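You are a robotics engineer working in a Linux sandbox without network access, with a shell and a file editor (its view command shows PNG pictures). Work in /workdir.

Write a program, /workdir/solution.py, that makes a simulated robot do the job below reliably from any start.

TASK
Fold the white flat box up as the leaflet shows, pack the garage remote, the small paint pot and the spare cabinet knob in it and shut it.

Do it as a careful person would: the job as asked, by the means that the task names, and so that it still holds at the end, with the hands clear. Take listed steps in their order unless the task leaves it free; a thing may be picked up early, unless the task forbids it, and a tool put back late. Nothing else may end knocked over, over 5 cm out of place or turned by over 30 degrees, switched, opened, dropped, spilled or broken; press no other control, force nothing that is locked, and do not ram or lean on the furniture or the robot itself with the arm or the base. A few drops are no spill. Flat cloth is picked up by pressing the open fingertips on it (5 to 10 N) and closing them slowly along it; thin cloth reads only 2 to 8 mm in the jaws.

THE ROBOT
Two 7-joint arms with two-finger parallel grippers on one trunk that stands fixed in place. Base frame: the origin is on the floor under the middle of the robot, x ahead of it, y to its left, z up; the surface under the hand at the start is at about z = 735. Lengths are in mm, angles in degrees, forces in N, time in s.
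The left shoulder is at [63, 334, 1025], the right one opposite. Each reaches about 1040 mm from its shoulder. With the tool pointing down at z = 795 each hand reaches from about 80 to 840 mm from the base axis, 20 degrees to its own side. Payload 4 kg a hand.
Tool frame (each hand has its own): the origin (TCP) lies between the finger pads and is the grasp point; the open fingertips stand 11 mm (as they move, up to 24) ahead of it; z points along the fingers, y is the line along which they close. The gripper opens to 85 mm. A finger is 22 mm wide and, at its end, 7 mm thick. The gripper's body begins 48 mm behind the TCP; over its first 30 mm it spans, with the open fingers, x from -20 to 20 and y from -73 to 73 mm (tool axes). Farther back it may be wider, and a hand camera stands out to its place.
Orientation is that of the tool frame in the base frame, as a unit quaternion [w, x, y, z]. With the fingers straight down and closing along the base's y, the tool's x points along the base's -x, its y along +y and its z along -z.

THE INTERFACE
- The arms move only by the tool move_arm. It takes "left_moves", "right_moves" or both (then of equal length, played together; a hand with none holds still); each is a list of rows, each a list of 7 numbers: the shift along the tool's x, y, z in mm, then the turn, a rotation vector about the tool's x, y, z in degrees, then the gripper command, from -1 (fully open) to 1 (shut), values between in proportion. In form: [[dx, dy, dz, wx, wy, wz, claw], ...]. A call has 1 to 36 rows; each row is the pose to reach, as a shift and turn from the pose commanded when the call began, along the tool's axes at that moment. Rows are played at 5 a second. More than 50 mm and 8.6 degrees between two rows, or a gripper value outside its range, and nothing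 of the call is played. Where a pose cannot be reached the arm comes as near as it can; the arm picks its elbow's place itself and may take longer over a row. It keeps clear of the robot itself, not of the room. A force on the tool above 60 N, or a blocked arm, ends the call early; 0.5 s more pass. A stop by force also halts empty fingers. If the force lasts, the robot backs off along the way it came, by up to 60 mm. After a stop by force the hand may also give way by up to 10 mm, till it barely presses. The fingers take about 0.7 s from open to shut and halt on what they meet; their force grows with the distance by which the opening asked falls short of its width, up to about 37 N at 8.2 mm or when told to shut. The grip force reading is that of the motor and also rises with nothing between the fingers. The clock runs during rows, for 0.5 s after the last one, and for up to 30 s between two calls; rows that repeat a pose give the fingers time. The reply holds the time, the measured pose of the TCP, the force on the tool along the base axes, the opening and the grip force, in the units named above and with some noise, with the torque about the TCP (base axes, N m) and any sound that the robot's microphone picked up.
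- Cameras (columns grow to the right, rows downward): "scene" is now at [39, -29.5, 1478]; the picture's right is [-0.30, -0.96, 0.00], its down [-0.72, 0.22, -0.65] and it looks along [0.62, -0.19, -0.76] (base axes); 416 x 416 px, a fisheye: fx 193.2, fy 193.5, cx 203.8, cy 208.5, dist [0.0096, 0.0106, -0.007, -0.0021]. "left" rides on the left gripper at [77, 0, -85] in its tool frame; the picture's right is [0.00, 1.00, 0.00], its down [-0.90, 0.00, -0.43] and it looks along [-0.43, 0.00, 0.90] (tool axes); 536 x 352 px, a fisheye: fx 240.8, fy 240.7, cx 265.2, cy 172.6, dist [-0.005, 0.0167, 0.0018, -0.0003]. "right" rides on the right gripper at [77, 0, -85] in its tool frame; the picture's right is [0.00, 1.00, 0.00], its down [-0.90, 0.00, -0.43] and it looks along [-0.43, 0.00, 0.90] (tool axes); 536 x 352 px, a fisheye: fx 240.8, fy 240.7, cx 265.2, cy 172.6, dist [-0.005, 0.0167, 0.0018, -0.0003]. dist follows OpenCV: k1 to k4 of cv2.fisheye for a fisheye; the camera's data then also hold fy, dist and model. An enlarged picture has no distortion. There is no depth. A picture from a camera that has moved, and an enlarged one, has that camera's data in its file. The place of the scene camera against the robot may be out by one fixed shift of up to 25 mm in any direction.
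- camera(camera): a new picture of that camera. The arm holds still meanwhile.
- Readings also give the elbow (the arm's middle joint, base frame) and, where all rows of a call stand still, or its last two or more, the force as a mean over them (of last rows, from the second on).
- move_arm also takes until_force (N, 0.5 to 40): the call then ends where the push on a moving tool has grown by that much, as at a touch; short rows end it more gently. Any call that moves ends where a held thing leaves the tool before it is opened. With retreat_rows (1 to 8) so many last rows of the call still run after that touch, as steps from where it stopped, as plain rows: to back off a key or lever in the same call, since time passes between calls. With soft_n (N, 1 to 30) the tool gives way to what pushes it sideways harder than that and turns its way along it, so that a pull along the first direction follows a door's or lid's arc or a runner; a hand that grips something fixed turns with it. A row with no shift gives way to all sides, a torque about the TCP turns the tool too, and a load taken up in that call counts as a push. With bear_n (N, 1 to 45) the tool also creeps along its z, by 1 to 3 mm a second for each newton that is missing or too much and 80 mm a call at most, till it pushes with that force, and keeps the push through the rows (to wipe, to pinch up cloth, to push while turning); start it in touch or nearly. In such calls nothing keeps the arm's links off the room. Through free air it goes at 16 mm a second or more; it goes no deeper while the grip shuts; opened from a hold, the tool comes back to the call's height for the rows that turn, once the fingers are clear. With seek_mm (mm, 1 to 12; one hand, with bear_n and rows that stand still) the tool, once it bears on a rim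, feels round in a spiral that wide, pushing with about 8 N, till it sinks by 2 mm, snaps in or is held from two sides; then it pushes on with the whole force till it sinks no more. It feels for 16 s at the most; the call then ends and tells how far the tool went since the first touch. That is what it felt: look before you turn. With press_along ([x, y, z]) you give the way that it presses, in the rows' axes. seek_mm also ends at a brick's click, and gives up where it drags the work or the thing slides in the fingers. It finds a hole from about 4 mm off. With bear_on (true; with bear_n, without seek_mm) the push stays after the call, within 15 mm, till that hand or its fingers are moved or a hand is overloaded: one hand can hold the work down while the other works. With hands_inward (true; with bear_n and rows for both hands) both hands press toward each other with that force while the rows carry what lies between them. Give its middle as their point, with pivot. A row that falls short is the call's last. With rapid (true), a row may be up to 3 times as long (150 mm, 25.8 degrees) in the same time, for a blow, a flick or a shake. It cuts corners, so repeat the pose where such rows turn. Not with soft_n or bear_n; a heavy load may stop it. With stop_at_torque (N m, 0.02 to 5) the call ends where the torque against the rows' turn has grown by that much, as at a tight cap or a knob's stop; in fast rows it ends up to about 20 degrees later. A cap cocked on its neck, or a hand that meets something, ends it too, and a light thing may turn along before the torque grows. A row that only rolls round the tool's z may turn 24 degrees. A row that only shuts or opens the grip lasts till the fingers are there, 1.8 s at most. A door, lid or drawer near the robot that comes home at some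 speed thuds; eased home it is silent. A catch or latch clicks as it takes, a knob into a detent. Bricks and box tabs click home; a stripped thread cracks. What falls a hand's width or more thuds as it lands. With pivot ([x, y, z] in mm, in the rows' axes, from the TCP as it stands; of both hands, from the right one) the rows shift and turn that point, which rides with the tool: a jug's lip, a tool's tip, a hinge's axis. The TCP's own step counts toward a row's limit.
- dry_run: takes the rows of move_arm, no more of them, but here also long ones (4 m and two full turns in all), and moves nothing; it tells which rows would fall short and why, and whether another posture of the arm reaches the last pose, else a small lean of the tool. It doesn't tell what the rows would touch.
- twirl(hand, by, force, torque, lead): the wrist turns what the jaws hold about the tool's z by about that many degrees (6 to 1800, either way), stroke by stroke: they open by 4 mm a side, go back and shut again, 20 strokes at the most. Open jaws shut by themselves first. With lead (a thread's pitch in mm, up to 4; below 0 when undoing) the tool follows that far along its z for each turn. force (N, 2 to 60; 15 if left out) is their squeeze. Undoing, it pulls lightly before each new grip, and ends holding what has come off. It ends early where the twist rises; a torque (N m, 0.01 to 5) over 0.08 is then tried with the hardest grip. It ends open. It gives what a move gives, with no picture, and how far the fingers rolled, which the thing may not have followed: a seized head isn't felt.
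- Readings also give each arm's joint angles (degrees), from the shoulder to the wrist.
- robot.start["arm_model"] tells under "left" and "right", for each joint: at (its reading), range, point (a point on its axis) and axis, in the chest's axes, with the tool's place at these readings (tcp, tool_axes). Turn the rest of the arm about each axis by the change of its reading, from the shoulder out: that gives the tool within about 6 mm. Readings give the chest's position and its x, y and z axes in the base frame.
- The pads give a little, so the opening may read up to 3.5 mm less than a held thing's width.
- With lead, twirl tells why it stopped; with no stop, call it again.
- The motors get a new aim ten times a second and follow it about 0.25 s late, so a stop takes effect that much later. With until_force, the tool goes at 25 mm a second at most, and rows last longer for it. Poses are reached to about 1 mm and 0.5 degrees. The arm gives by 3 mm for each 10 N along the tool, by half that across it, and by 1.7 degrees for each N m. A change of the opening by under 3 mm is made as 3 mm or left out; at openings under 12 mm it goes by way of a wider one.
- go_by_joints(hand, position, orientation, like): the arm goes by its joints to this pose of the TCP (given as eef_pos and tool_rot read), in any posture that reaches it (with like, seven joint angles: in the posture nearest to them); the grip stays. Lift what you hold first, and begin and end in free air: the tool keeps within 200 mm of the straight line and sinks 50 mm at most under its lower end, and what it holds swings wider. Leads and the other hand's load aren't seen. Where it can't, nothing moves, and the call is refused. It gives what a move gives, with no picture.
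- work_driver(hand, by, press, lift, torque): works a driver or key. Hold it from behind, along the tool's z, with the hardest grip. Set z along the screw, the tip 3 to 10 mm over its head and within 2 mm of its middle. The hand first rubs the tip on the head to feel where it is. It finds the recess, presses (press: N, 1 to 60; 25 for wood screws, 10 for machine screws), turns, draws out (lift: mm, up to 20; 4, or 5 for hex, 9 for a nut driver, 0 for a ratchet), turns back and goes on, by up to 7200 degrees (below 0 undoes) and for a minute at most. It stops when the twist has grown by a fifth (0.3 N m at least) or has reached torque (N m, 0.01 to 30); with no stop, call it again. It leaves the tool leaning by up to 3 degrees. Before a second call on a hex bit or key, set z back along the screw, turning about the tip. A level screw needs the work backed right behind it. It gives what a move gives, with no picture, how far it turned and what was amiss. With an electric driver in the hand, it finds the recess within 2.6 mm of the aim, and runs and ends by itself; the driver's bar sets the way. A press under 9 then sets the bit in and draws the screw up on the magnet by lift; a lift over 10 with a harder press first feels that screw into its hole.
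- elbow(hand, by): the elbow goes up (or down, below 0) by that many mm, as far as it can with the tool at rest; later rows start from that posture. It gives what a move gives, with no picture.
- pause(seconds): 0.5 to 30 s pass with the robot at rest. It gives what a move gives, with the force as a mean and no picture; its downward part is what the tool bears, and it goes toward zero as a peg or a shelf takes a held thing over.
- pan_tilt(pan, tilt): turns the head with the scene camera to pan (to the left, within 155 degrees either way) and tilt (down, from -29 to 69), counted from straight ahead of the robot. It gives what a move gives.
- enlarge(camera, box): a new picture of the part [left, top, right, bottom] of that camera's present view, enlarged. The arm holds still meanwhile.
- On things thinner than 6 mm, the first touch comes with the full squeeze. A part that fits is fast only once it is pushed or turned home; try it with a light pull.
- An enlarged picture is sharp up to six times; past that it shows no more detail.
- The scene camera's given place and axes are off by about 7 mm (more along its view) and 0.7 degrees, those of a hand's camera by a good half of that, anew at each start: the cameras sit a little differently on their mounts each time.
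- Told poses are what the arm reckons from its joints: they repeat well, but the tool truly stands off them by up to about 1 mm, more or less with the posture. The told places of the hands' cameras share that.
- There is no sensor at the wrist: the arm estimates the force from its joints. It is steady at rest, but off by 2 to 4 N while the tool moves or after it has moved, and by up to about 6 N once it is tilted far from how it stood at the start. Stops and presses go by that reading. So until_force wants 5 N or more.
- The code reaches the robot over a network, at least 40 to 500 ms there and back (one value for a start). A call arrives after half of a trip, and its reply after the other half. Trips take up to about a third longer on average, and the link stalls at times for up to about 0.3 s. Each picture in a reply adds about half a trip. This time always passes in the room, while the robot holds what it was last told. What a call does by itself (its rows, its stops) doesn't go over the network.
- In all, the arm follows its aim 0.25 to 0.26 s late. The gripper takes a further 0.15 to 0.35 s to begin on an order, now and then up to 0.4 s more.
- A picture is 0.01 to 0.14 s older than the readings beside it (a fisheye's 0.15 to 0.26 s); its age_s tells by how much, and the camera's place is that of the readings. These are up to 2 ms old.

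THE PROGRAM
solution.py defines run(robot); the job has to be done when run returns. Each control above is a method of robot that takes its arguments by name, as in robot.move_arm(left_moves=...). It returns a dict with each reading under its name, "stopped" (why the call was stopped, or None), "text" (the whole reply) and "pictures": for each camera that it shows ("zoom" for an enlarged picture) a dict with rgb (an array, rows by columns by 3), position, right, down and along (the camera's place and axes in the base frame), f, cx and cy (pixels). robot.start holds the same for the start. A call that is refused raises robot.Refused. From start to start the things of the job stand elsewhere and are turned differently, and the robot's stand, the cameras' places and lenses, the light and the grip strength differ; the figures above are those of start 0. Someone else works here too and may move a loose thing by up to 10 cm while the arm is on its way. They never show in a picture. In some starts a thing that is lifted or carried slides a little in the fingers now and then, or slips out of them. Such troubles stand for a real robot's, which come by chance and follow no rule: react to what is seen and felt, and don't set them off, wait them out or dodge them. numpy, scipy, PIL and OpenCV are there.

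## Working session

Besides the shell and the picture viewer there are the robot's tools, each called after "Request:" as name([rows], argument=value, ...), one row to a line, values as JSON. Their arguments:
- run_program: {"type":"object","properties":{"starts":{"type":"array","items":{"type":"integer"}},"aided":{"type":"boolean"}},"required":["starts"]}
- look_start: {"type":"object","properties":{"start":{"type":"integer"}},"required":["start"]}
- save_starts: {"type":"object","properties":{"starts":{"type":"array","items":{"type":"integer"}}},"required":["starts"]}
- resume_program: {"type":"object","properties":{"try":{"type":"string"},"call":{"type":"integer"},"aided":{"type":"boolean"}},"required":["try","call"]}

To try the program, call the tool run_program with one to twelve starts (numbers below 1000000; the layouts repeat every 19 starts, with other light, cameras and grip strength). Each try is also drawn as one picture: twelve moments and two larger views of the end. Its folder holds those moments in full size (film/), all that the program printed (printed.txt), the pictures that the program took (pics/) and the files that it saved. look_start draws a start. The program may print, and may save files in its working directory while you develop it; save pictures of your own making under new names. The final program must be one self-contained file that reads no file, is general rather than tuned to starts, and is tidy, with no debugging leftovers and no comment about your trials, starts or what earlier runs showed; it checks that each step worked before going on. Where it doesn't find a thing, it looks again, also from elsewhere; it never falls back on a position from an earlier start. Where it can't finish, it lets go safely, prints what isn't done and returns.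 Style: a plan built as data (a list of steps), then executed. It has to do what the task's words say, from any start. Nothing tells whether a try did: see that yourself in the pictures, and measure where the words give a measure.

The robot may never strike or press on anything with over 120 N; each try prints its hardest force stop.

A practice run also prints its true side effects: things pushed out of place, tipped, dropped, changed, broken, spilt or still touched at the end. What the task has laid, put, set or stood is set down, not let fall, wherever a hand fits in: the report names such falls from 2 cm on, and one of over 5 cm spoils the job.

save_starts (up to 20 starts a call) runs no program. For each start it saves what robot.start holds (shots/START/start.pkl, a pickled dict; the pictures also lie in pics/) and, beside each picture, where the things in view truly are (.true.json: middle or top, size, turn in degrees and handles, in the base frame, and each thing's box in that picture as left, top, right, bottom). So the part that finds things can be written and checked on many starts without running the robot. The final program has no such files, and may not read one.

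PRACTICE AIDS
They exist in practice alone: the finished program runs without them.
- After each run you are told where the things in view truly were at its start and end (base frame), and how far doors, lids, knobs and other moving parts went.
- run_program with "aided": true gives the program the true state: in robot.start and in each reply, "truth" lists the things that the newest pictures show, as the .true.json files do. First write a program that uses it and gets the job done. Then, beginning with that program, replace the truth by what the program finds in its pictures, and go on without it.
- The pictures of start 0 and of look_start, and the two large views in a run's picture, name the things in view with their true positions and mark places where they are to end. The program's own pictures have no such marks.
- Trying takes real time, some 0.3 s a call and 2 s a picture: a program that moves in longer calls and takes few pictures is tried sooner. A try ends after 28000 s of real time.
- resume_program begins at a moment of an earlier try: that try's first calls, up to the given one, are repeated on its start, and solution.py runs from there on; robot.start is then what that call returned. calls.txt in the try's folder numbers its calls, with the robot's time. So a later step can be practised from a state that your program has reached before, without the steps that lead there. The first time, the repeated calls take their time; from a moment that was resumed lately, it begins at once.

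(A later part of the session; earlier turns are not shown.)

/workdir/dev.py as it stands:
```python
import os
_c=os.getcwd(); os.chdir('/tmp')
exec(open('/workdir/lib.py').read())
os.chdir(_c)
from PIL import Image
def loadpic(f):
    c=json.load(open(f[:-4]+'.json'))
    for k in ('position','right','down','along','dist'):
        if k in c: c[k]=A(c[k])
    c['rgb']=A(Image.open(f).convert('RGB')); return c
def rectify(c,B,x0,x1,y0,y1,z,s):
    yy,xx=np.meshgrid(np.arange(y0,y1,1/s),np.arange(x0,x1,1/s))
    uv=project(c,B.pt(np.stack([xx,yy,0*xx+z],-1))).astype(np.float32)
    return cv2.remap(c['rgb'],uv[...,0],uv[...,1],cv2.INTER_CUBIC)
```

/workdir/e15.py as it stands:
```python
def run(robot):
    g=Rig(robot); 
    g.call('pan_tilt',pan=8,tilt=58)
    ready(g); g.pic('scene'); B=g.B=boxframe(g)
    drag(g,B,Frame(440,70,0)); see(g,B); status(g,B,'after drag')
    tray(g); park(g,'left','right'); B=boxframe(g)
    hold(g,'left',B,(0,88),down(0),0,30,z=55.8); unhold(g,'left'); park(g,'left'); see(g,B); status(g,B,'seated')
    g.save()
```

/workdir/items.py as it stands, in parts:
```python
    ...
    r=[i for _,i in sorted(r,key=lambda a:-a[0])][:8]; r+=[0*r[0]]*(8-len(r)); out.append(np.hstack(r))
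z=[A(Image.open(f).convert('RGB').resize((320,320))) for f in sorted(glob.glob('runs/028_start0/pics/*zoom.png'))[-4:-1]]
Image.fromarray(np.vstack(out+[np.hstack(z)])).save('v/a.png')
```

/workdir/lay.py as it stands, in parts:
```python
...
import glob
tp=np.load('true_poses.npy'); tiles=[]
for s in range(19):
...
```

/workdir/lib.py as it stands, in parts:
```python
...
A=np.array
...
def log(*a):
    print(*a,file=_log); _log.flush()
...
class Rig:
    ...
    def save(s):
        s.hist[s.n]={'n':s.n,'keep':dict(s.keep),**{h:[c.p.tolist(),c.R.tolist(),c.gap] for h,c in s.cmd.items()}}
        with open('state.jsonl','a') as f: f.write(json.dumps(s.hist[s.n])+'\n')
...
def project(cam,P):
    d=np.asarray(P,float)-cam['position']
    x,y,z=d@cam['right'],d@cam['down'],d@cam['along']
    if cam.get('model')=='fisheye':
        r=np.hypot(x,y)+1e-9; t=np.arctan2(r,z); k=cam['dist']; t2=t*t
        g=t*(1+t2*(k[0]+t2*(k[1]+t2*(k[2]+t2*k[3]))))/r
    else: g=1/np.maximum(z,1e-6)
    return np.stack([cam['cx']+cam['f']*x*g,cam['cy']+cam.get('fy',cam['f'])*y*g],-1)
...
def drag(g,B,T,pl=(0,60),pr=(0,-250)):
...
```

View /workdir/v/a.png

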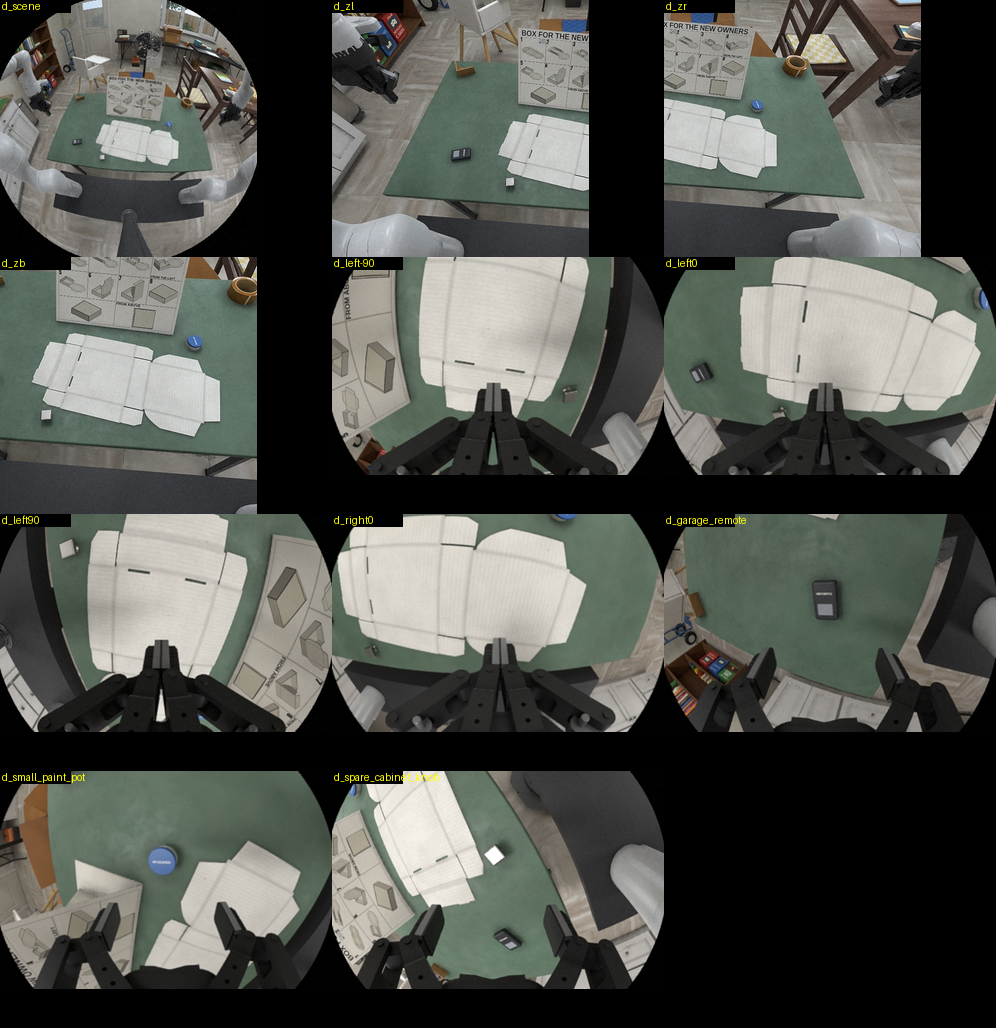

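```bash
cd /workdir; cat > t1.py <<'E'
from dev import *
import glob
rows=[]
for f in sorted(glob.glob('runs/033_*/data.pkl')):
    D=pickle.load(open(f,'rb')); T={}
    for k in D:
        if k[0]=='T': T.update(D[k])
    row=[]
    def crop(c,n,hw):
        P=A(T[n]['centre']); u,v=project(c,P); d=np.linalg.norm(P-c['position']); w=hw*c['f']/d
        M=np.float32([[2*w/120,0,u-w],[0,2*w/120,v-w]])
        return cv2.warpAffine(c['rgb'],M,(120,120),flags=cv2.INTER_CUBIC|cv2.WARP_INVERSE_MAP)
    for k,n,hw in (('spare cabinet knob',)*2+(35,),('left0','spare cabinet knob',35),('left90','spare cabinet knob',35),('zl','spare cabinet knob',35),('garage remote',)*2+(55,),('zl','garage remote',55),('small paint pot',)*2+(45,),('zr','small paint pot',45)):
        row.append(crop(D[k],n,hw))
    rows.append(np.hstack(row))
Image.fromarray(np.vstack(rows)).save('v/a.png')
E
python t1.py
```

```text
(no output)
```

View /workdir/v/a.png

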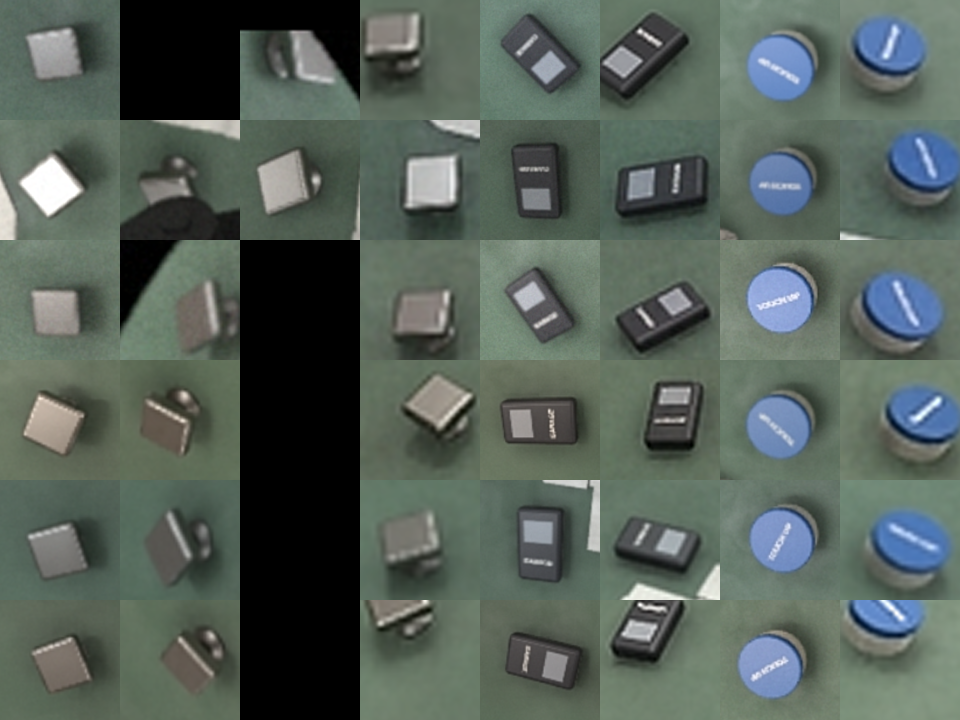

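```bash
cd /workdir; cat > t2.py <<'E'
from dev import *
import glob
def chroma(rgb):
    l=np.log(cv2.GaussianBlur(rgb.astype(np.float32),(0,0),0.8)+6)
    return np.dstack([l[...,0]-l[...,1],l[...,2]-l[...,1]]),l[...,1]
def ref(c,l):
    p=c[::3,::3][l[::3,::3]>3.6]; g=-p.sum(1)
    lo,hi=np.percentile(g,[85,97]); r=np.median(p[(g>lo)&(g<hi)],0)
    for i in range(3): r=np.median(p[np.linalg.norm(p-r,axis=1)<.1],0)
    return r
out=[]
for f in sorted(glob.glob('runs/033_*/data.pkl')):
    D=pickle.load(open(f,'rb')); row=[]
    for k in ('zl','zr','left0','spare cabinet knob'):
        c,l=chroma(D[k]['rgb']); r=ref(c,l); w=np.median(c[l>np.percentile(l,93)],0)
        print(f[9:16],k[:5],r.round(2),w.round(2),(r-w).round(2),end=' | ')
        d=np.linalg.norm(c-r,axis=2); row.append(cv2.resize(np.clip(d/.3*255,0,255).astype(np.uint8),(250,200),interpolation=cv2.INTER_AREA))
    print(); out.append(np.hstack(row))
Image.fromarray(np.vstack(out)).save('v/a.png')
E
python t2.py
```

```text
start1/ zl [-0.15 -0.14] [ 0.03 -0.03] [-0.18 -0.11] | start1/ zr [-0.13 -0.13] [ 0.03 -0.03] [-0.17 -0.09] | start1/ left0 [-0.2  -0.11] [-0.01  0.  ] [-0.19 -0.11] | start1/ spare [-0.18 -0.11] [-0. -0.] [-0.18 -0.11] | 
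start10 zl [-0.19 -0.11] [-0.01 -0.01] [-0.18 -0.1 ] | start10 zr [-0.18 -0.1 ] [-0.01 -0.01] [-0.17 -0.09] | start10 left0 [-0.17 -0.15] [ 0.02 -0.04] [-0.18 -0.11] | start10 spare [-0.15 -0.14] [ 0.02 -0.04] [-0.17 -0.1 ] | 
start11 zl [-0.13 -0.13] [ 0.03 -0.02] [-0.17 -0.11] | start11 zr [-0.12 -0.12] [ 0.03 -0.02] [-0.15 -0.1 ] | start11 left0 [-0.16 -0.14] [ 0.02 -0.02] [-0.17 -0.12] | start11 spare [-0.15 -0.14] [ 0.02 -0.02] [-0.17 -0.11] | 
start15 zl [-0.13 -0.17] [ 0.04 -0.06] [-0.17 -0.11] | start15 zr [-0.12 -0.17] [ 0.04 -0.06] [-0.16 -0.1 ] | start15 left0 [-0.11 -0.2 ] [ 0.07 -0.08] [-0.17 -0.12] | start15 spare [-0.1  -0.19] [ 0.07 -0.08] [-0.17 -0.11] | 
start18 zl [-0.18 -0.14] [-0.01 -0.04] [-0.18 -0.1 ] | start18 zr [-0.18 -0.14] [-0.01 -0.04] [-0.17 -0.1 ] | start18 left0 [-0.19 -0.12] [-0.01 -0.01] [-0.18 -0.11] | start18 spare [-0.19 -0.12] [-0.   -0.01] [-0.19 -0.11] | 
start6/ zl [-0.15 -0.16] [ 0.01 -0.05] [-0.16 -0.11] | start6/ zr [-0.13 -0.15] [ 0.01 -0.05] [-0.14 -0.1 ] | start6/ left0 [-0.13 -0.17] [ 0.05 -0.05] [-0.17 -0.12] | start6/ spare [-0.12 -0.16] [ 0.06 -0.06] [-0.18 -0.11] | 
```

View /workdir/v/a.png

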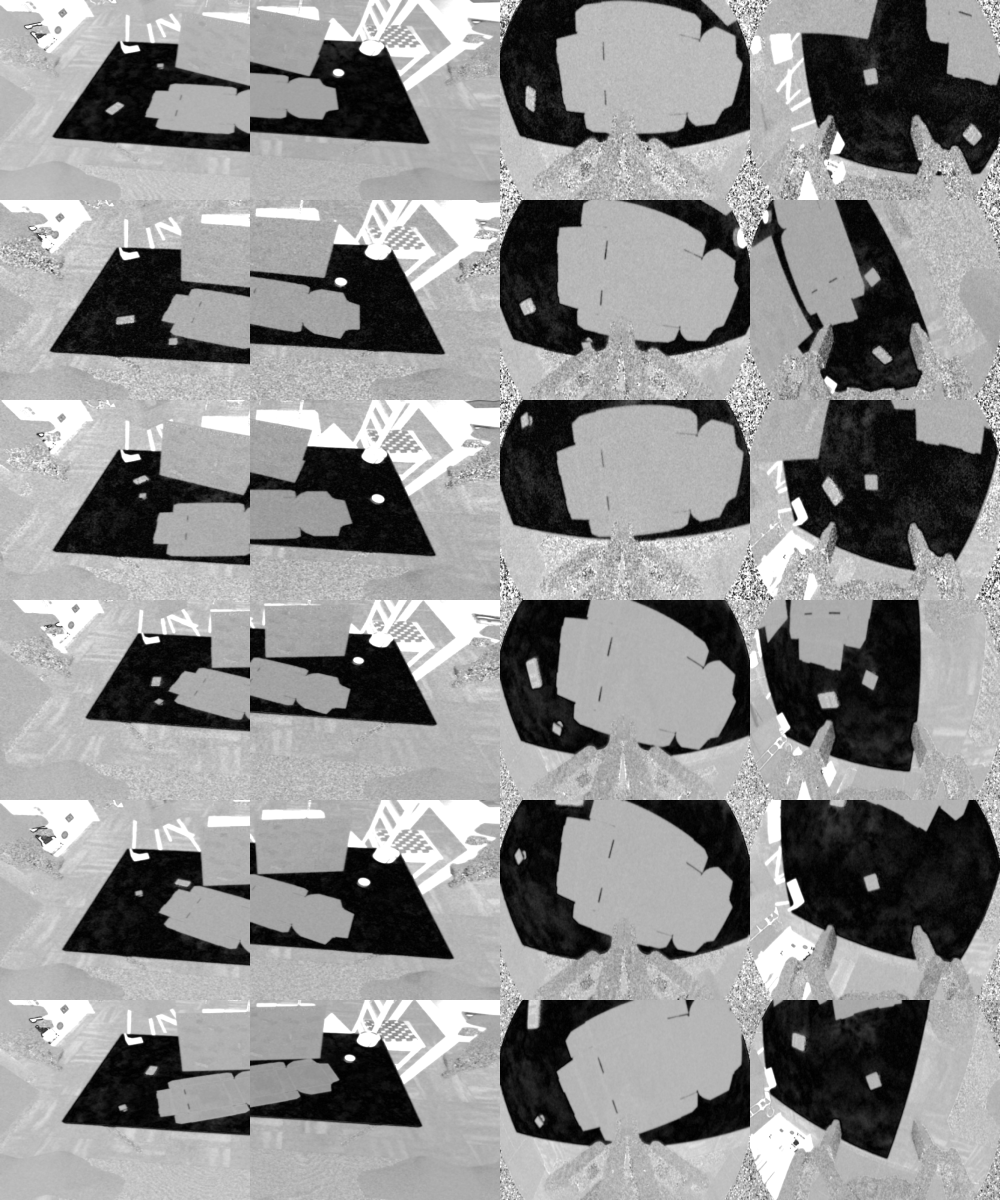

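```bash
mkdir -p /workdir/src; cd /workdir; cat > src/a_base.py <<'E'
"""Fold a flat mailer box with two arms, pack three things in it and shut it.

Lengths are in mm, angles in degrees, forces in N.  The box frame has its
origin under the middle of the floor, X away from the robot, Y toward the front
wall (the robot's left) and Z up.
"""
import re
from collections import namedtuple

import cv2
import numpy as np
from scipy.ndimage import map_coordinates
from scipy.optimize import least_squares
from scipy.spatial.transform import Rotation

X, Y, Z = np.eye(3)
TABLE = 735.0
HANDS = ("left", "right")
SHOULDER = {"left": np.array([63.0, 334.0]), "right": np.array([63.0, -334.0])}


class Trouble(Exception):
    """A move or a look did not come out as it had to."""


# ------------------------------------------------------------------ geometry

def vec(*values):
    return np.array(values, float)


def unit(v):
    return v / np.maximum(np.linalg.norm(v, axis=-1, keepdims=True), 1e-9)


def dots(a, b):
    return np.sum(a * b, axis=-1)


def sind(angle):
    return np.sin(np.radians(angle))


def cosd(angle):
    return np.cos(np.radians(angle))


def wrap(angle, period=360):
    return (angle + period / 2) % period - period / 2


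def heading(v):
    return np.degrees(np.arctan2(v[1], v[0]))


def toward(azimuth):
    return vec(cosd(azimuth), sind(azimuth), 0)


def rot(axis, angle):
    return Rotation.from_rotvec(axis * angle, degrees=True).as_matrix()


def down(camera, lean=0, lean_to=0):
    """Tool axes with the fingers down, the hand's camera toward one azimuth
    and the wrist leaning toward another."""
    x = toward(camera)
    return rot(toward(lean_to + 90), lean) @ np.c_[x, np.cross(-Z, x), -Z]


def finger_reach(gap):
    """How far the fingertips stand ahead of the TCP at this opening."""
    return np.sqrt(57.5 ** 2 - (gap / 2 - 5.5) ** 2) - 33


def tip_drop(axes, gap):
    """How far the fingertips' lowest corner lies under their middle."""
    return 11 * abs(axes[2, 0]) + (gap / 2 + 6.5) * abs(axes[2, 1])


class Pose(namedtuple("Pose", "p axes gap")):
    """TCP position, tool axes (columns) and finger opening."""

    def shifted(self, by):
        return self._replace(p=self.p + by)

    def opened(self, gap):
        return self._replace(gap=gap)

    def tip(self, at=(0, 0, 0)):
        return self.p + self.axes @ (at + Z * finger_reach(self.gap))

    def turn_to(self, other):
        return Rotation.from_matrix(self.axes.T @ other.axes).as_rotvec(degrees=True)

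    def part_way(self, other, t):
        return Pose(self.p + (other.p - self.p) * t, self.axes @ rot(self.turn_to(other), t),
                    self.gap + (other.gap - self.gap) * t)


class Frame:
    """A place and a turn on the table."""

    def __init__(self, x, y, turn):
        self.place = vec(x, y, turn)
        self.origin = vec(x, y, TABLE)
        self.turn = turn
        self.axes = rot(Z, turn)

    def point(self, local):
        return self.origin + np.asarray(local, float) @ self.axes.T

    def local(self, point):
        return (point - self.origin) @ self.axes

    def child(self, x, y, turn):
        return Frame(*self.point([x, y, 0])[:2], self.turn + turn)

    def pose(self, local, axes, gap=0, at=(0, 0, 0)):
        """The pose that puts the fingertips' middle, or the point `at` from
        it in tool axes, at this local point."""
        axes = self.axes @ axes
        return Pose(self.point(local) - axes @ (at + Z * finger_reach(gap)), axes, gap)


E
cat > src/b_model.py <<'E'
# ------------------------------------------------------------------- the box

CARD = 2.8
SIDE_HINGE, SIDE_HEIGHT, EAR_HINGE = 86.4, 53.6, 88.2
WALL_HINGE, WALL_HEIGHT, WALL_TOP, INNER_HEIGHT = 91.6, 53.0, 6.9, 51.2
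LID_LENGTH, FLAP_LENGTH, WING_HINGE, WING_HEIGHT = 172.9, 46.0, 82.0, 46.5
LID_HINGE = WALL_HINGE + WALL_HEIGHT
FLAP_HINGE = LID_HINGE + LID_LENGTH
ENDS = {"near": -1, "far": 1}

# A convex panel of the flat blank: its parent, the way it lies from their
# hinge (which runs through its first corner), its corners, its cut edges.
Panel = namedtuple("Panel", "parent outward corners cuts")


def make_panels():
    def strip(parent, y0, y1, half0, half1, cuts):
        corners = [(-half0, y0), (-half1, y1), (half1, y1), (half0, y0)]
        return Panel(parent, Y * np.sign(y1 - y0), np.array(corners), cuts)

    top = LID_HINGE + WALL_TOP
    panels = {
        "floor": strip(None, -WALL_HINGE, WALL_HINGE, SIDE_HINGE, SIDE_HINGE, ()),
        "front wall": strip("floor", WALL_HINGE, LID_HINGE, 87.8, 87.8, (0, 2)),
        "wall top": strip("front wall", LID_HINGE, top, 86, 86, ()),
        "inner wall": strip("wall top", top, top + INNER_HEIGHT, 84.5, 81.5, (0, 1, 2)),
        "back wall": strip("floor", -WALL_HINGE, -LID_HINGE, 87.8, 87.8, (0, 2)),
        "lid": strip("back wall", -LID_HINGE, -FLAP_HINGE, WING_HINGE, WING_HINGE, ()),
        "flap": strip("lid", -FLAP_HINGE, -FLAP_HINGE - FLAP_LENGTH, 78.5, 66, (0, 1, 2)),
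    }
    side = [(SIDE_HINGE, -EAR_HINGE), (140, -EAR_HINGE), (140, EAR_HINGE), (SIDE_HINGE, EAR_HINGE)]
    ear = [(89, EAR_HINGE), (89, 148.5), (128, 148.5), (138.5, 130), (138.5, EAR_HINGE)]
    wing = [(WING_HINGE, -150), (105, -160), (121, -178), (128.5, -200), (128.5, -295),
            (WING_HINGE, -312)]
    for end, sx in ENDS.items():
        panels[f"{end} side"] = Panel("floor", sx * X, side * vec(sx, 1), (1,))
        panels[f"{end} wing"] = Panel("lid", sx * X, wing * vec(sx, 1), (0, 1, 2, 3, 4))
        for wall, sy in (("front", 1), ("back", -1)):
            panels[f"{end} {wall} ear"] = Panel(f"{end} side", sy * Y, ear * vec(sx, sy), (0, 1, 2, 3))
    return panels


def edge_normals(corners):
    along = unit(np.roll(corners, -1, axis=0) - corners)
    normals = np.c_[along[:, 1], -along[:, 0]]
    return normals * np.sign(dots(normals, corners - corners.mean(axis=0)))[:, None]


def edge_samples(panel, spacing=5):
    """Points along a panel's edges, their outward directions, and which lie on a cut."""
    points, outward, cut = [], [], []
    ends = np.roll(panel.corners, -1, axis=0)
    for i, (a, b, normal) in enumerate(zip(panel.corners, ends, edge_normals(panel.corners))):
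        length = np.linalg.norm(b - a)
        for s in np.arange(4, length - 3, spacing):
            points.append([*(a + (b - a) * s / length), CARD / 2])
            outward.append([*normal, 0])
            cut.append(i in panel.cuts)
    return np.array(points), np.array(outward), np.array(cut)


PANELS = make_panels()
NORMALS = {name: edge_normals(panel.corners) for name, panel in PANELS.items()}
SAMPLES = {name: edge_samples(panel) for name, panel in PANELS.items()}


class Box:
    """Where the box lies and how far each of its creases is folded."""

    def __init__(self, frame, angles):
        self.frame = frame
        self.angles = {name: angles.get(name, 0.0) for name in PANELS}
        self.placed = {"floor": (frame.axes, frame.origin)}
        for name, panel in PANELS.items():
            if panel.parent:
                axes, origin = self.placed[panel.parent]
                hinge = vec(*panel.corners[0], CARD / 2)
                fold = rot(np.cross(panel.outward, Z), self.angles[name])
                self.placed[name] = axes @ fold, origin + axes @ (hinge - fold @ hinge)

    def moved(self, frame):
        return Box(frame, self.angles)

    def folded(self, angles):
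        return Box(self.frame, {**self.angles, **angles})

    def on(self, name, flat):
        """Where points of a panel, given as in the flat blank, now are."""
        axes, origin = self.placed[name]
        return origin + np.asarray(flat, float) @ axes.T

    def outlines(self):
        return [self.on(name, np.c_[panel.corners, np.full(len(panel.corners), CARD / 2)])
                for name, panel in PANELS.items()]

    def first_card(self, eye, points, skip=None):
        """How far beyond each point (below 0: before it) the sight line first meets card."""
        reach = np.linalg.norm(points - eye, axis=1)
        rays = (points - eye) / reach[:, None]
        first = np.full(len(points), np.inf)
        for name, (axes, origin) in self.placed.items():
            if name != skip:
                start, way = (eye - origin) @ axes, rays @ axes
                t = (CARD / 2 - start[2]) / np.where(np.abs(way[:, 2]) < 1e-9, 1e-9, way[:, 2])
                hit = start[:2] + t[:, None] * way[:, :2]
                limits = dots(NORMALS[name], PANELS[name].corners) + 0.7
                inside = np.all(hit @ NORMALS[name].T < limits, axis=1) & (t > 0)
                first = np.where(inside, np.minimum(first, t - reach), first)
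        return first


E
cat > src/c_vision.py <<'E'
# -------------------------------------------------------------------- seeing

TABLE_TINT = vec(-0.175, -0.11)  # log red/green and blue/green of the table, less those of white
MOUNT_DOUBT = {"scene": (15, 0.7), "left": (4, 0.4), "right": (4, 0.4)}  # mm, degrees


class View:
    """A picture, its camera, and what its colours tell apart."""

    def __init__(self, camera, picture, mounts):
        self.camera, self.picture, self.mounts = camera, picture, mounts
        rgb = picture["rgb"].astype(np.float32)
        soft = np.log(cv2.GaussianBlur(rgb, (0, 0), 0.8) + 6)
        tint = soft[..., ::2] - soft[..., 1:2]
        lit = tint[::3, ::3][soft[::3, ::3, 1] > 3.6]
        green = -lit.sum(axis=1)
        low, high = np.percentile(green, [85, 97])
        table = np.median(lit[(green >= low) & (green <= high)], axis=0)
        for _ in range(3):
            table = np.median(lit[np.linalg.norm(lit - table, axis=1) < 0.1], axis=0)
        self.foreign = np.linalg.norm(tint - table, axis=2) / np.linalg.norm(TABLE_TINT)
        self.foreign[soft[..., 1] < 3.2] = 1
        level = np.median(rgb[..., 1][self.foreign < 0.5])
        red, blue = np.moveaxis(rgb[..., ::2] / np.exp(table - TABLE_TINT) / level, 2, 0)
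        self.light = np.minimum(red, blue)
        self.brown = red - blue

    def place(self, mount=None):
        """The camera's position and axes, allowing for how it sits on its mount."""
        mount = self.mounts[self.camera] if mount is None else mount
        told = np.c_[self.picture["right"], self.picture["down"], self.picture["along"]]
        return self.picture["position"] + told @ mount[:3], told @ rot(mount[3:6], 1)

    def pixels(self, points, mount=None):
        eye, axes = self.place(mount)
        x, y, z = np.moveaxis((points - eye) @ axes, -1, 0)
        lens = self.picture
        if lens.get("model") == "fisheye":
            radius = np.hypot(x, y) + 1e-9
            angle = np.minimum(np.arctan2(radius, z), 1.5)
            scale = angle * np.polyval([*lens["dist"][::-1], 1], angle ** 2) / radius
        else:
            scale = 1 / np.maximum(z, 1e-6)
        return np.stack([lens["cx"] + lens["f"] * x * scale,
                         lens["cy"] + lens.get("fy", lens["f"]) * y * scale], axis=-1)

    def read(self, layer, pixels):
        """A layer's values at these pixels; NaN outside the picture."""
        return map_coordinates(layer, [pixels[..., 1], pixels[..., 0]], order=1, cval=np.nan)


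class Grid:
    """Square cells over a part of the table; rows run along x, columns along y."""

    def __init__(self, low, high, cell):
        self.low, self.cell = vec(*low), cell
        self.xy = np.stack(np.meshgrid(np.arange(low[0], high[0], cell), np.arange(low[1], high[1], cell),
                                       indexing="ij"), axis=-1).astype(float)
        self.shape = self.xy.shape[:2]

    def index(self, xy):
        return (np.asarray(xy)[..., :2] - self.low) / self.cell

    def sample(self, views, layer, height=0):
        """A layer of the pictures, laid out at this height over the table."""
        points = np.dstack([self.xy, np.full(self.shape, TABLE + height)])
        result = np.full(self.shape, np.nan, np.float32)
        for view in views:
            result = np.where(np.isnan(result), view.read(getattr(view, layer), view.pixels(points)), result)
        return result

    def fill(self, outlines):
        mask = np.zeros(self.shape, np.uint8)
        for outline in outlines:
            corners = np.round(self.index(outline)[:, ::-1] * 16).astype(np.int32)
            cv2.fillConvexPoly(mask, cv2.convexHull(corners), 1, shift=4)
        return mask

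    def distance(self, mask):
        """Distance of each cell from the nearest one in the mask."""
        return cv2.distanceTransform((mask == 0).astype(np.uint8), cv2.DIST_L2, 5) * self.cell

    def at(self, values, xy):
        return map_coordinates(values, np.moveaxis(self.index(np.atleast_2d(xy)), -1, 0), order=1)


def shadow(points, eye, height=0):
    """Where sight lines through the points meet a level plane."""
    return eye + (points - eye) * ((TABLE + height - eye[2]) / (points[:, 2:] - eye[2]))


def search_box(views, box, reach, turns):
    """The box moved and turned to where its silhouette best fits the pictures."""
    centre, size, cell = box.frame.origin[:2], 440, 4
    whole = Grid(centre - size - reach, centre + size + reach, cell)
    part = Grid(centre - size, centre + size, cell)
    foreign, light = whole.sample(views, "foreign", CARD), whole.sample(views, "light", CARD)
    table = (foreign < 0.5).astype(np.float32)
    card = ((foreign > 0.5) & (light > 1)).astype(np.float32)
    eye, best = views[0].place()[0], (-np.inf, None)
    for turn in turns:
        trial = box.moved(box.frame.child(0, 0, turn))
        inside = part.fill(shadow(outline, eye, CARD) for outline in trial.outlines())
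        ring = ((part.distance(inside) < 16) & (inside == 0)).astype(np.float32)
        rim = ((part.distance(1 - inside) < 24) & (inside == 1)).astype(np.float32)
        score = (cv2.matchTemplate(table, ring / ring.sum() - inside / np.float32(inside.sum()), cv2.TM_CCORR)
                 + cv2.matchTemplate(card - table, rim / rim.sum(), cv2.TM_CCORR))
        if score.max() > best[0]:
            shift = np.array(np.unravel_index(score.argmax(), score.shape)) * cell - reach
            best = score.max(), Frame(*(centre + shift), trial.frame.turn)
    return box.moved(best[1])


# Points on the box that a view should show: the panel, the point as in the flat blank,
# its pixel, the direction across the edge there, mm per pixel, and whether it is the
# middle of a brown cut (else a white rim against the table).
Marks = namedtuple("Marks", "panel flat pixel across scale brown")


def expected_marks(view, box, names=PANELS):
    eye, found = view.place()[0], []
    for name in names:
        flat, outward, cut = SAMPLES[name]
        axes = box.placed[name][0]
        sight = unit(box.on(name, flat) - eye) @ axes
        side = unit(np.cross(sight, np.cross(Z, outward)))
        side *= np.sign(dots(side, outward))[:, None]
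        brown = cut & (dots(sight, outward) < -0.62)
        rim = np.where(cut[:, None], -np.sign(sight[:, 2:]) * Z, side) * CARD / 2
        flat = flat + np.where(brown[:, None], 0, rim)
        points, side = box.on(name, flat), side @ axes.T
        shown = box.first_card(eye, points, name) > -2.5
        clear = np.isinf(box.first_card(eye, points + 4 * side, name)) & (np.abs(sight[:, 2]) > 0.15)
        keep = shown & (brown | clear)
        pixel = view.pixels(points[keep])
        along = view.pixels(points[keep] + np.cross(Z, outward[keep]) @ axes.T) - pixel
        across = unit(along[:, ::-1] * [1, -1])
        step = dots(view.pixels(points[keep] + side[keep]) - pixel, across)
        found.append((np.full(keep.sum(), name, object), flat[keep], pixel, across * np.sign(step)[:, None],
                      1 / np.maximum(np.abs(step), 1e-3), brown[keep]))
    return Marks(*map(np.concatenate, zip(*found)))


def mark_strength(view, marks, offsets):
    """How clearly (1: well enough) each mark shows at these offsets in pixels across its edge."""
    def profile(layer, shift):
        at = marks.pixel[:, None] + marks.across[:, None] * (offsets + shift)[..., None]
        along = (marks.across[:, ::-1] * [1, -1])[:, None] * (1.4 / marks.scale)[:, None, None]
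        return sum(view.read(layer, at + k * along) for k in (-1, 0, 1)) / 3

    beside = (2 + CARD / marks.scale)[:, None]
    step = (profile(view.light, -0.8) - profile(view.light, 0.8)) / 0.2
    step *= (profile(view.foreign, beside) < 0.5) & (profile(view.foreign, -2.5) > 0.6)
    line = profile(view.brown, 0) - np.maximum(profile(view.brown, -beside), profile(view.brown, beside))
    return np.nan_to_num(np.where(marks.brown[:, None], line / 0.12, step))


def find_marks(view, box, reach):
    """The marks that show within reach of where they should, at their true pixels."""
    marks = expected_marks(view, box)
    offsets = np.arange(-40, 40.1, 0.5)
    offsets = offsets[np.abs(offsets) <= reach / np.percentile(marks.scale, 10) + 1.5]
    strength = mark_strength(view, marks, offsets[None])
    near = np.abs(offsets) <= reach / marks.scale[:, None] + 1
    peak = np.clip((strength * near).argmax(axis=1), 1, len(offsets) - 2)
    before, top, after = (strength[np.arange(len(peak)), peak + k] for k in (-1, 0, 1))
    good = (top > 1) & (top >= before) & (top >= after) & (before > 0) & (after > 0)
    offset = offsets[peak] + 0.25 * (after - before) / np.maximum(2 * top - before - after, 1e-6)
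    marks = marks._replace(pixel=marks.pixel + marks.across * offset[:, None])
    return Marks(*(column[good] for column in marks)), len(good)


def fit_box(views, box, reaches, hinges=(), cameras=()):
    """Fit the box's place, some of its creases and some cameras' mounts to the pictures.
    Returns the box and the share of the expected marks that agree with it."""
    mounts = views[0].mounts
    doubt = np.concatenate([np.repeat(MOUNT_DOUBT[camera], 3) for camera in cameras] + [[]])
    start = np.r_[box.frame.place, [box.angles[name] for name in hinges]]
    loose = np.r_[100, 100, 30, np.full(len(hinges), 8)]

    def unpack(values):
        trial = Box(Frame(*values[:3]), {**box.angles, **dict(zip(hinges, values[3:]))})
        return trial, dict(zip(cameras, values[len(start):].reshape(-1, 6)))

    def misses(values):
        trial, trial_mounts = unpack(values)
        result = []
        for view, (marks, _) in zip(views, found):
            points = np.zeros_like(marks.flat)
            for name in set(marks.panel):
                points[marks.panel == name] = trial.on(name, marks.flat[marks.panel == name])
            result.append(dots(view.pixels(points, trial_mounts.get(view.camera)) - marks.pixel, marks.across))
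        return np.concatenate(result)

    def cost(values):
        miss = misses(values)
        return np.r_[miss / (1 + (miss / soft) ** 2) ** 0.4,
                     (values[:len(start)] - start) / loose, values[len(start):] / doubt]

    values = np.concatenate([start] + [mounts[camera] for camera in cameras])
    for reach in reaches:
        found = [find_marks(view, box, reach) for view in views]
        soft = max(0.7, reach / 4)
        values = least_squares(cost, values, max_nfev=15).x
        box, fitted = unpack(values)
        mounts.update(fitted)
    return box, np.sum(np.abs(misses(values)) < 1.5) / max(1, sum(count for _, count in found))


E
cat > t3.py <<'E'
import glob,pickle,time,sys
from PIL import Image
exec(''.join(open(f'src/{n}.py').read() for n in ('a_base','b_model','c_vision')))
TP=np.load('true_poses.npy')
RES={}
for f in sorted(glob.glob('runs/033_*/data.pkl')):
    s=int(f.split('start')[1].split('/')[0]); D=pickle.load(open(f,'rb')); t=time.time()
    M={k:np.zeros(6) for k in ('scene','left','right')}
    V={k:View('left' if k.startswith('left') else 'right' if k.startswith('right') else 'scene',v,M) for k,v in D.items() if k[0]=='z' or k[:4] in('left','righ')}
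    tp=TP[s]*[1,1,180/np.pi]
    b=search_box([V['zl'],V['zr']],Box(Frame(480,60,0),{}),200,range(-48,49,4)); print(s,'coarse',(b.frame.place-tp).round(1),end=' ')
    bs,q=fit_box([V['zb']],b,(12,6,3)); print('scene',(bs.frame.place-tp).round(1),round(q,2),end=' ')
    hv=[v for v in V.values() if v.camera!='scene']
    b=search_box(hv[1:2],bs,48,(-3,0,3)); print('hand',(b.frame.place-tp).round(1),end=' ')
    b,q=fit_box(hv,b,(14,7,3,2),cameras=HANDS); print('fit',(b.frame.place-tp).round(2),round(q,2),'t',round(time.time()-t,1))
    print('    ',M['left'].round(2),M['right'].round(2))
    for h in HANDS:
        bb,q=fit_box([v for v in hv if v.camera==h],b,(3,2),cameras=(h,)); print('    ',h,(bb.frame.place-b.frame.place).round(2),round(q,2),end='')
    print()
    for v in hv:
        m,_=find_marks(v,b,4)
        for n,fl,px,ac,sc,br in zip(*m):
            RES.setdefault((n,),[]).append((*fl[:2],-(v.pixels(b.on(n,fl))-px)@ac*sc,br))
pickle.dump(RES,open('/tmp/res.pkl','wb'))
for (n,),r in RES.items():
    if n.startswith('near'): continue
    r=np.array(r); r2=np.array(RES.get((n.replace('far','near'),),[])) if n.startswith('far') else None
    if r2 is not None: r2[:,0]*=-1; r=np.r_[r,r2]
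    else: r[:,0]=np.abs(r[:,0])
    r=r[r[:,3]==0]; key=np.round(r[:,:2]/10)*10
    print(n,' '.join(f'({k[0]:.0f},{k[1]:.0f}):{np.median(r[(key==k).all(1),2]):.1f}' for k in np.unique(key,axis=0) if (key==k).all(1).sum()>6))
E
python t3.py
```

```text
1 coarse [ 3.9 14.7  0.5] scene [ 2.7 11.1 -0.1] 0.82 hand [ 2.7 -0.9 -0.1] fit [-0.08  0.81  0.07] 0.57 t 3.5
     [ 1.96  3.95 -3.39 -0.5  -0.27 -0.25] [-3.93 -0.95  5.14  0.25  0.14  0.03]
     left [-0.11 -0.68 -0.1 ] 0.53     right [ 0.3   0.64 -0.09] 0.61
10 coarse [ -1.1 -12.6   2.1] scene [ -1.7 -17.7   1.1] 0.56 hand [-5.7  2.3  1.1] fit [-0.67 -0.22  0.13] 0.56 t 3.4
     [ 1.86 -0.3   0.2   0.15  0.3  -0.23] [-3.06 -0.07 -7.61 -0.09  0.07  0.18]
     left [-0.16  0.37 -0.31] 0.56     right [-0.28 -0.16  0.07] 0.57
11 coarse [-9.6 -0.4 -1.2] scene [-7.8 -6.3  0.5] 0.46 hand [-15.8  17.7   0.5] fit [ 0.19  0.37 -0.23] 0.6 t 3.7
     [  2.62  -3.45 -21.43  -0.19  -0.41  -0.53] [-2.65  2.78  4.36  0.12  0.43 -0.43]
     left [-0.2  -0.4  -0.28] 0.58     right [ 2.07  0.47 -0.6 ] 0.61
15 coarse [  2.7 -10.4  -0. ] scene [  3.7 -10.3  -0.7] 0.9 hand [-0.3 -2.3 -0.7] fit [ 0.7   0.98 -0.14] 0.54 t 3.3
     [ 0.58  1.24  1.14  0.24  0.03 -0.41] [-4.12 -0.29 -2.63  0.46  0.52  0.19]
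     left [-0.24  0.13 -0.38] 0.55     right [ 0.33 -0.17 -0.1 ] 0.54
18 coarse [-4.1  3.8 -1.6] scene [-6.9  2.  -0.3] 0.93 hand [-6.9 -6.  -0.3] fit [0.17 0.66 0.12] 0.56 t 3.1
     [ 0.99 -2.9  -1.09  0.01 -0.24 -0.42] [-3.07  2.11 -2.12 -0.29 -0.14 -0.44]
     left [-0.28 -0.21 -0.27] 0.59     right [ 1.26  0.01 -0.34] 0.54
6 coarse [32.5 14.4  1.2] scene [33.9  9.4  0.2] 0.65 hand [ 1.9 -2.6  0.2] fit [-0.27 -0.24  0.43] 0.55 t 2.4
     [ -2.79   0.1  -11.84  -0.19   0.1   -0.57] [ 1.01 -2.27 -3.21 -0.12  0.65 -0.26]
     left [-0.4  -0.19 -0.6 ] 0.5     right [ 1.62  0.64 -0.49] 0.6
inner wall (0,200):0.2 (10,200):0.3 (20,200):0.3 (30,200):0.9 (40,200):2.3 (50,200):2.2 (60,200):2.1 (70,200):0.2 (80,160):-0.4 (80,170):-0.2 (80,180):-0.2 (80,190):-0.1 (80,200):-0.0
far side (140,-80):0.2 (140,-70):0.2 (140,-60):0.3 (140,-50):0.2 (140,-40):0.2 (140,-30):0.2 (140,-20):0.2 (140,-10):0.1 (140,-0):0.1 (140,10):0.1 (140,20):0.0 (140,30):0.1 (140,40):0.1 (140,50):0.1 (140,60):0.0 (140,70):0.1 (140,80):-0.0
far front ear (90,150):-0.0 (100,150):-0.0 (110,150):-0.0 (120,150):-0.0 (130,140):-0.5 (130,150):-0.2 (140,100):-0.4 (140,110):-0.3 (140,120):-0.3 (140,130):-0.4
far back ear (100,-150):-0.0 (110,-150):-0.0 (120,-150):-0.1 (130,-150):0.1 (130,-140):-0.2 (140,-130):0.0 (140,-120):0.1 (140,-110):0.1 (140,-100):-0.1
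lid (80,-320):1.2 (80,-310):0.8 (80,-150):0.2
flap (0,-360):0.3 (10,-360):0.4 (20,-360):0.4 (30,-360):0.5 (40,-360):0.4 (50,-360):0.4 (60,-360):0.2 (70,-360):0.3 (70,-350):-0.1 (70,-340):-0.1 (70,-330):-0.2 (80,-330):-0.2 (80,-320):-0.2
far wing (90,-310):0.2 (90,-160):0.6 (100,-310):0.2 (100,-300):0.1 (100,-160):-0.4 (110,-300):-0.1 (110,-170):-2.4 (110,-160):-2.0 (120,-300):-0.4 (120,-190):-2.5 (120,-180):-3.2 (120,-170):-3.2 (130,-290):-0.4 (130,-280):-0.5 (130,-270):-0.4 (130,-260):-0.4 (130,-250):-0.5 (130,-240):-0.5 (130,-230):-0.5 (130,-220):-0.5 (130,-210):-0.5 (130,-200):-0.8 (130,-190):-1.9
front wall 
wall top 
```

```bash
cd /workdir; python - <<'E'
import re
s=open('src/b_model.py').read()
s=s.replace("""    wing = [(WING_HINGE, -150), (105, -160), (121, -178), (128.5, -200), (128.5, -295),
            (WING_HINGE, -312)]""","""    wing = [(WING_HINGE, -149), (101, -158), (116, -176), (128, -202), (128, -295), (WING_HINGE, -312)]""")
s=s.replace("(138.5, 130), (138.5, EAR_HINGE)","(138.3, 130), (138.3, EAR_HINGE)")
open('src/b_model.py','w').write(s)
s=open('src/c_vision.py').read()
s=s.replace("""MOUNT_DOUBT = {"scene": (15, 0.7), "left": (4, 0.4), "right": (4, 0.4)}  # mm, degrees""",
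"""HAND_DOUBT = (4, 4, 9, 0.4, 0.4, 0.4)  # how far a camera may be off its told place and axes
MOUNT_DOUBT = {"scene": (15, 15, 20, 0.7, 0.7, 0.7), "left": HAND_DOUBT, "right": HAND_DOUBT}""")
s=s.replace("np.repeat(MOUNT_DOUBT[camera], 3)","MOUNT_DOUBT[camera]")
s+='''def measure_crease(views, box, name, angles):
    """The angle, among these, at which a panel and those that hang on it show best."""
    family = [name]
    for other, panel in PANELS.items():
        if panel.parent in family:
            family.append(other)
    scores = np.zeros(len(angles))
    for i, angle in enumerate(angles):
        trial = box.folded({name: angle})
        for view in views:
            marks = expected_marks(view, trial, family)
            strength = mark_strength(view, marks, vec(-0.7, 0, 0.7)[None]).mean(axis=1)
            scores[i] += np.sum(np.clip(strength, 0, 2) / 2 - 0.15)
    return float(angles[scores.argmax()]), scores


'''
open('src/c_vision.py','w').write(s)
E
python t3.py | tail -3 | cut -c1-400
cat > dv.py <<'E'
import glob,pickle,time,sys,json,os
from PIL import Image
exec(''.join(open(f'/workdir/src/{n}.py').read() for n in ('a_base','b_model','c_vision')))
def loadpic(f):
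    c=json.load(open(f[:-4]+'.json'))
    for k in ('position','right','down','along','dist'):
        if k in c: c[k]=np.array(c[k])
    c['rgb']=np.array(Image.open(f).convert('RGB')); return c
def overlay(v,b,s=1.5,reach=2):
    im=cv2.resize(v.picture['rgb'],None,fx=s,fy=s,interpolation=cv2.INTER_CUBIC)
    e=expected_marks(v,b); m,_=find_marks(v,b,reach)
    P=lambda p:tuple(int(x) for x in np.clip((p+.5)*s-.5,-50,3000).round())
    for p in e.pixel: cv2.circle(im,P(p),1,(255,0,0),-1)
    for p,br in zip(m.pixel,m.brown): cv2.circle(im,P(p),1,(0,255,255) if br else (0,0,255),-1)
    return im
def sheet(ims,cols,name='v/a.png'):
    h=max(i.shape[0] for i in ims); w=max(i.shape[1] for i in ims)
    M=np.zeros((h*((len(ims)+cols-1)//cols),w*cols,3),np.uint8)
    for k,i in enumerate(ims): M[h*(k//cols):h*(k//cols)+i.shape[0],w*(k%cols):w*(k%cols)+i.shape[1]]=i
    Image.fromarray(M).save('/workdir/'+name)
E
cat > t4.py <<'E'
from dv import *
import re
for d in sorted(glob.glob('runs/032_*')):
    M={'scene':np.zeros(6)}; V=[View('scene',loadpic(f),M) for f in sorted(glob.glob(d+'/pics/*zoom.png'))]
    L=open(d+'/log.txt').read(); x,y,t=map(float,re.search(r'after drag.*?box\((\d+),(\d+),\d+\) y(-?\d+)',L if 'after drag box' in L else L.replace('dragged','after drag')).groups())
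    b=search_box(V[:1],Box(Frame(x,y,wrap(t-180)),{}),48,(-2,0,2))
    b,q=fit_box(V[:1],b,(8,4,2),cameras=('scene',)); print(d,b.frame.place.round(1),round(q,2),M['scene'].round(1))
    t0=time.time(); ims=[]
    def ms(v,n,lo,hi):
        global b
        a,s=measure_crease([v],b,n,np.arange(lo,hi,2.)); b=b.folded({n:a}); A=np.arange(lo,hi,2.)
        print(f'{n}={a:.0f}({s.max():.0f}/{s[np.abs(A-a)>8].max():.0f})',end=' ')
    def fit(v,h=()):
        global b
        b,q=fit_box([v],b,(5,2),hinges=h); print('|',b.frame.place.round(1),round(q,2),[round(b.angles[n],1) for n in h]); ims.append(overlay(v,b,1.1))
    b=b.folded({'near side':87}); ms(V[1],'near side',0,150); fit(V[1],('near side',))
    b=b.folded({'far side':87}); ms(V[2],'far side',0,150); fit(V[2],('near side','far side'))
    ears=[n for n in PANELS if 'ear' in n.split()]
    b=b.folded({n:93 for n in ears}); b,q=fit_box([V[3]],b,(5,2))
    for n in ears: ms(V[3],n,0,150)
    fit(V[3],ears)
    b=b.folded({'front wall':90,'wall top':90,'inner wall':90,'near side':90,'far side':90,**{n:90 for n in ears}}); fit(V[5],('front wall',)); print('t',round(time.time()-t0,1))
sheet(ims,2)
E
python t4.py; grep -h -E "up |rel |ears done" runs/032_start1[24]/log.txt | cut -c1-90
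```

```text
far wing (90,-310):0.2 (90,-150):0.1 (100,-310):0.0 (100,-160):-0.6 (110,-300):-0.1 (110,-170):-0.5 (110,-160):-0.4 (120,-300):-0.4 (120,-190):0.0 (120,-180):-0.4 (130,-290):-0.2 (130,-280):-0.1 (130,-270):-0.1 (130,-260):-0.2 (130,-250):-0.2 (130,-240):-0.2 (130,-230):-0.1 (130,-220):-0.2 (130,-210):-0.2 (130,-200):0.3
front wall 
wall top 
runs/032_start12 [429.1  97.6  -2.3] 0.39 [-0.2 -0.  -0.   0.2  0.6 -0.4]
near side=140(-5/-7) | [436.3  94.6  -3. ] 0.4 [np.float64(140.0)]
far side=90(15/-7) | [432.7  94.9  -2.3] 0.4 [np.float64(140.0), np.float64(85.3)]
near front ear=0(0/0) near back ear=0(0/0) far front ear=92(6/-1) far back ear=94(8/2) | [430.9  93.8  -2.2] 0.59 [np.float64(0.0), np.float64(-0.0), np.float64(91.5), np.float64(93.6)]
| [429.7  94.1  -2.2] 0.69 [np.float64(89.4)]
t 2.5
runs/032_start13 [460.4  82.1   7.4] 0.5 [ 0.   1.7  4.   0.8 -0.2  0.1]
near side=140(-5/-7) | [467.3  82.2   6.6] 0.37 [np.float64(140.0)]
far side=90(14/-6) | [463.7  82.    7.4] 0.47 [np.float64(140.0), np.float64(87.0)]
near front ear=0(0/0) near back ear=0(0/0) far front ear=94(7/1) far back ear=94(8/-1) | [461.1  79.6   7.9] 0.58 [np.float64(-0.0), np.float64(-0.0), np.float64(92.3), np.float64(94.7)]
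| [460.9  84.2   8.1] 0.53 [np.float64(89.9)]
t 2.9
runs/032_start14 [479.8  68.1  -7.9] 0.53 [ 0.  -1.4 -4.  -0.1  0.  -0. ]
near side=140(-5/-8) | [488.3  66.5  -8.7] 0.42 [np.float64(140.0)]
far side=92(16/-8) | [482.8  67.8  -7.8] 0.45 [np.float64(140.0), np.float64(85.7)]
near front ear=0(0/0) near back ear=0(0/0) far front ear=92(6/-1) far back ear=92(9/5) | [483.8  65.5  -8.3] 0.63 [np.float64(-0.0), np.float64(0.0), np.float64(92.7), np.float64(92.8)]
| [483.9  66.6  -8.1] 0.62 [np.float64(89.6)]
t 3.1
runs/032_start16 [459.9  61.6   6.4] 0.48 [-0.1 -2.4 -7.6  0.6  0.5 -0.3]
near side=138(-4/-5) | [466.7  62.3   5.7] 0.37 [np.float64(133.6)]
far side=90(16/-6) | [462.6  62.3   6.5] 0.42 [np.float64(133.6), np.float64(86.3)]
near front ear=8(0/0) near back ear=8(0/0) far front ear=94(7/1) far back ear=94(8/-1) | [464.2  62.5   6.3] 0.61 [np.float64(8.0), np.float64(8.0), np.float64(94.1), np.float64(94.1)]
| [464.   63.4   6.4] 0.58 [np.float64(90.4)]
t 3.0
runs/032_start8 [4.276e+02 8.570e+01 1.000e-01] 0.38 [-0.1  2.1  6.2  0.1  0.2 -0.1]
near side=92(2/-5) | [433.4  83.7  -0.6] 0.32 [np.float64(86.7)]
far side=92(12/-6) | [429.   84.4   0.5] 0.41 [np.float64(86.6), np.float64(86.6)]
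near front ear=0(8/4) near back ear=0(8/6) far front ear=92(6/-1) far back ear=92(8/-1) | [429.6  84.2   0.6] 0.6 [np.float64(-1.2), np.float64(0.5), np.float64(92.1), np.float64(93.5)]
| [428.1  85.1   0.8] 0.61 [np.float64(89.6)]
t 3.2
[61]    rel Rs=88 Rf=92
[68]    rel Ls=86 Lf=93 box(445,77,737) y178 t0
[81]    rel Rb=93 FW=-1 box(444,77,737) y178 t0
[88]    rel Ls=86 Lb=94 box(446,78,737) y177 t0
[91] ears done box(445,78,737) y177 t0
[64]    rel Rs=87 Rf=93 box(465,66,737) y172 t0
[71]    rel Ls=86 Lf=93 BW=-1 box(465,64,737) y173 t0
[85]    rel Rb=94 FW=-1 box(464,64,737) y173 t0
[92]    rel Ls=86 Lb=93 FW=-1 box(466,66,737) y172 t0
[95] ears done box(465,66,737) y172 t0
```

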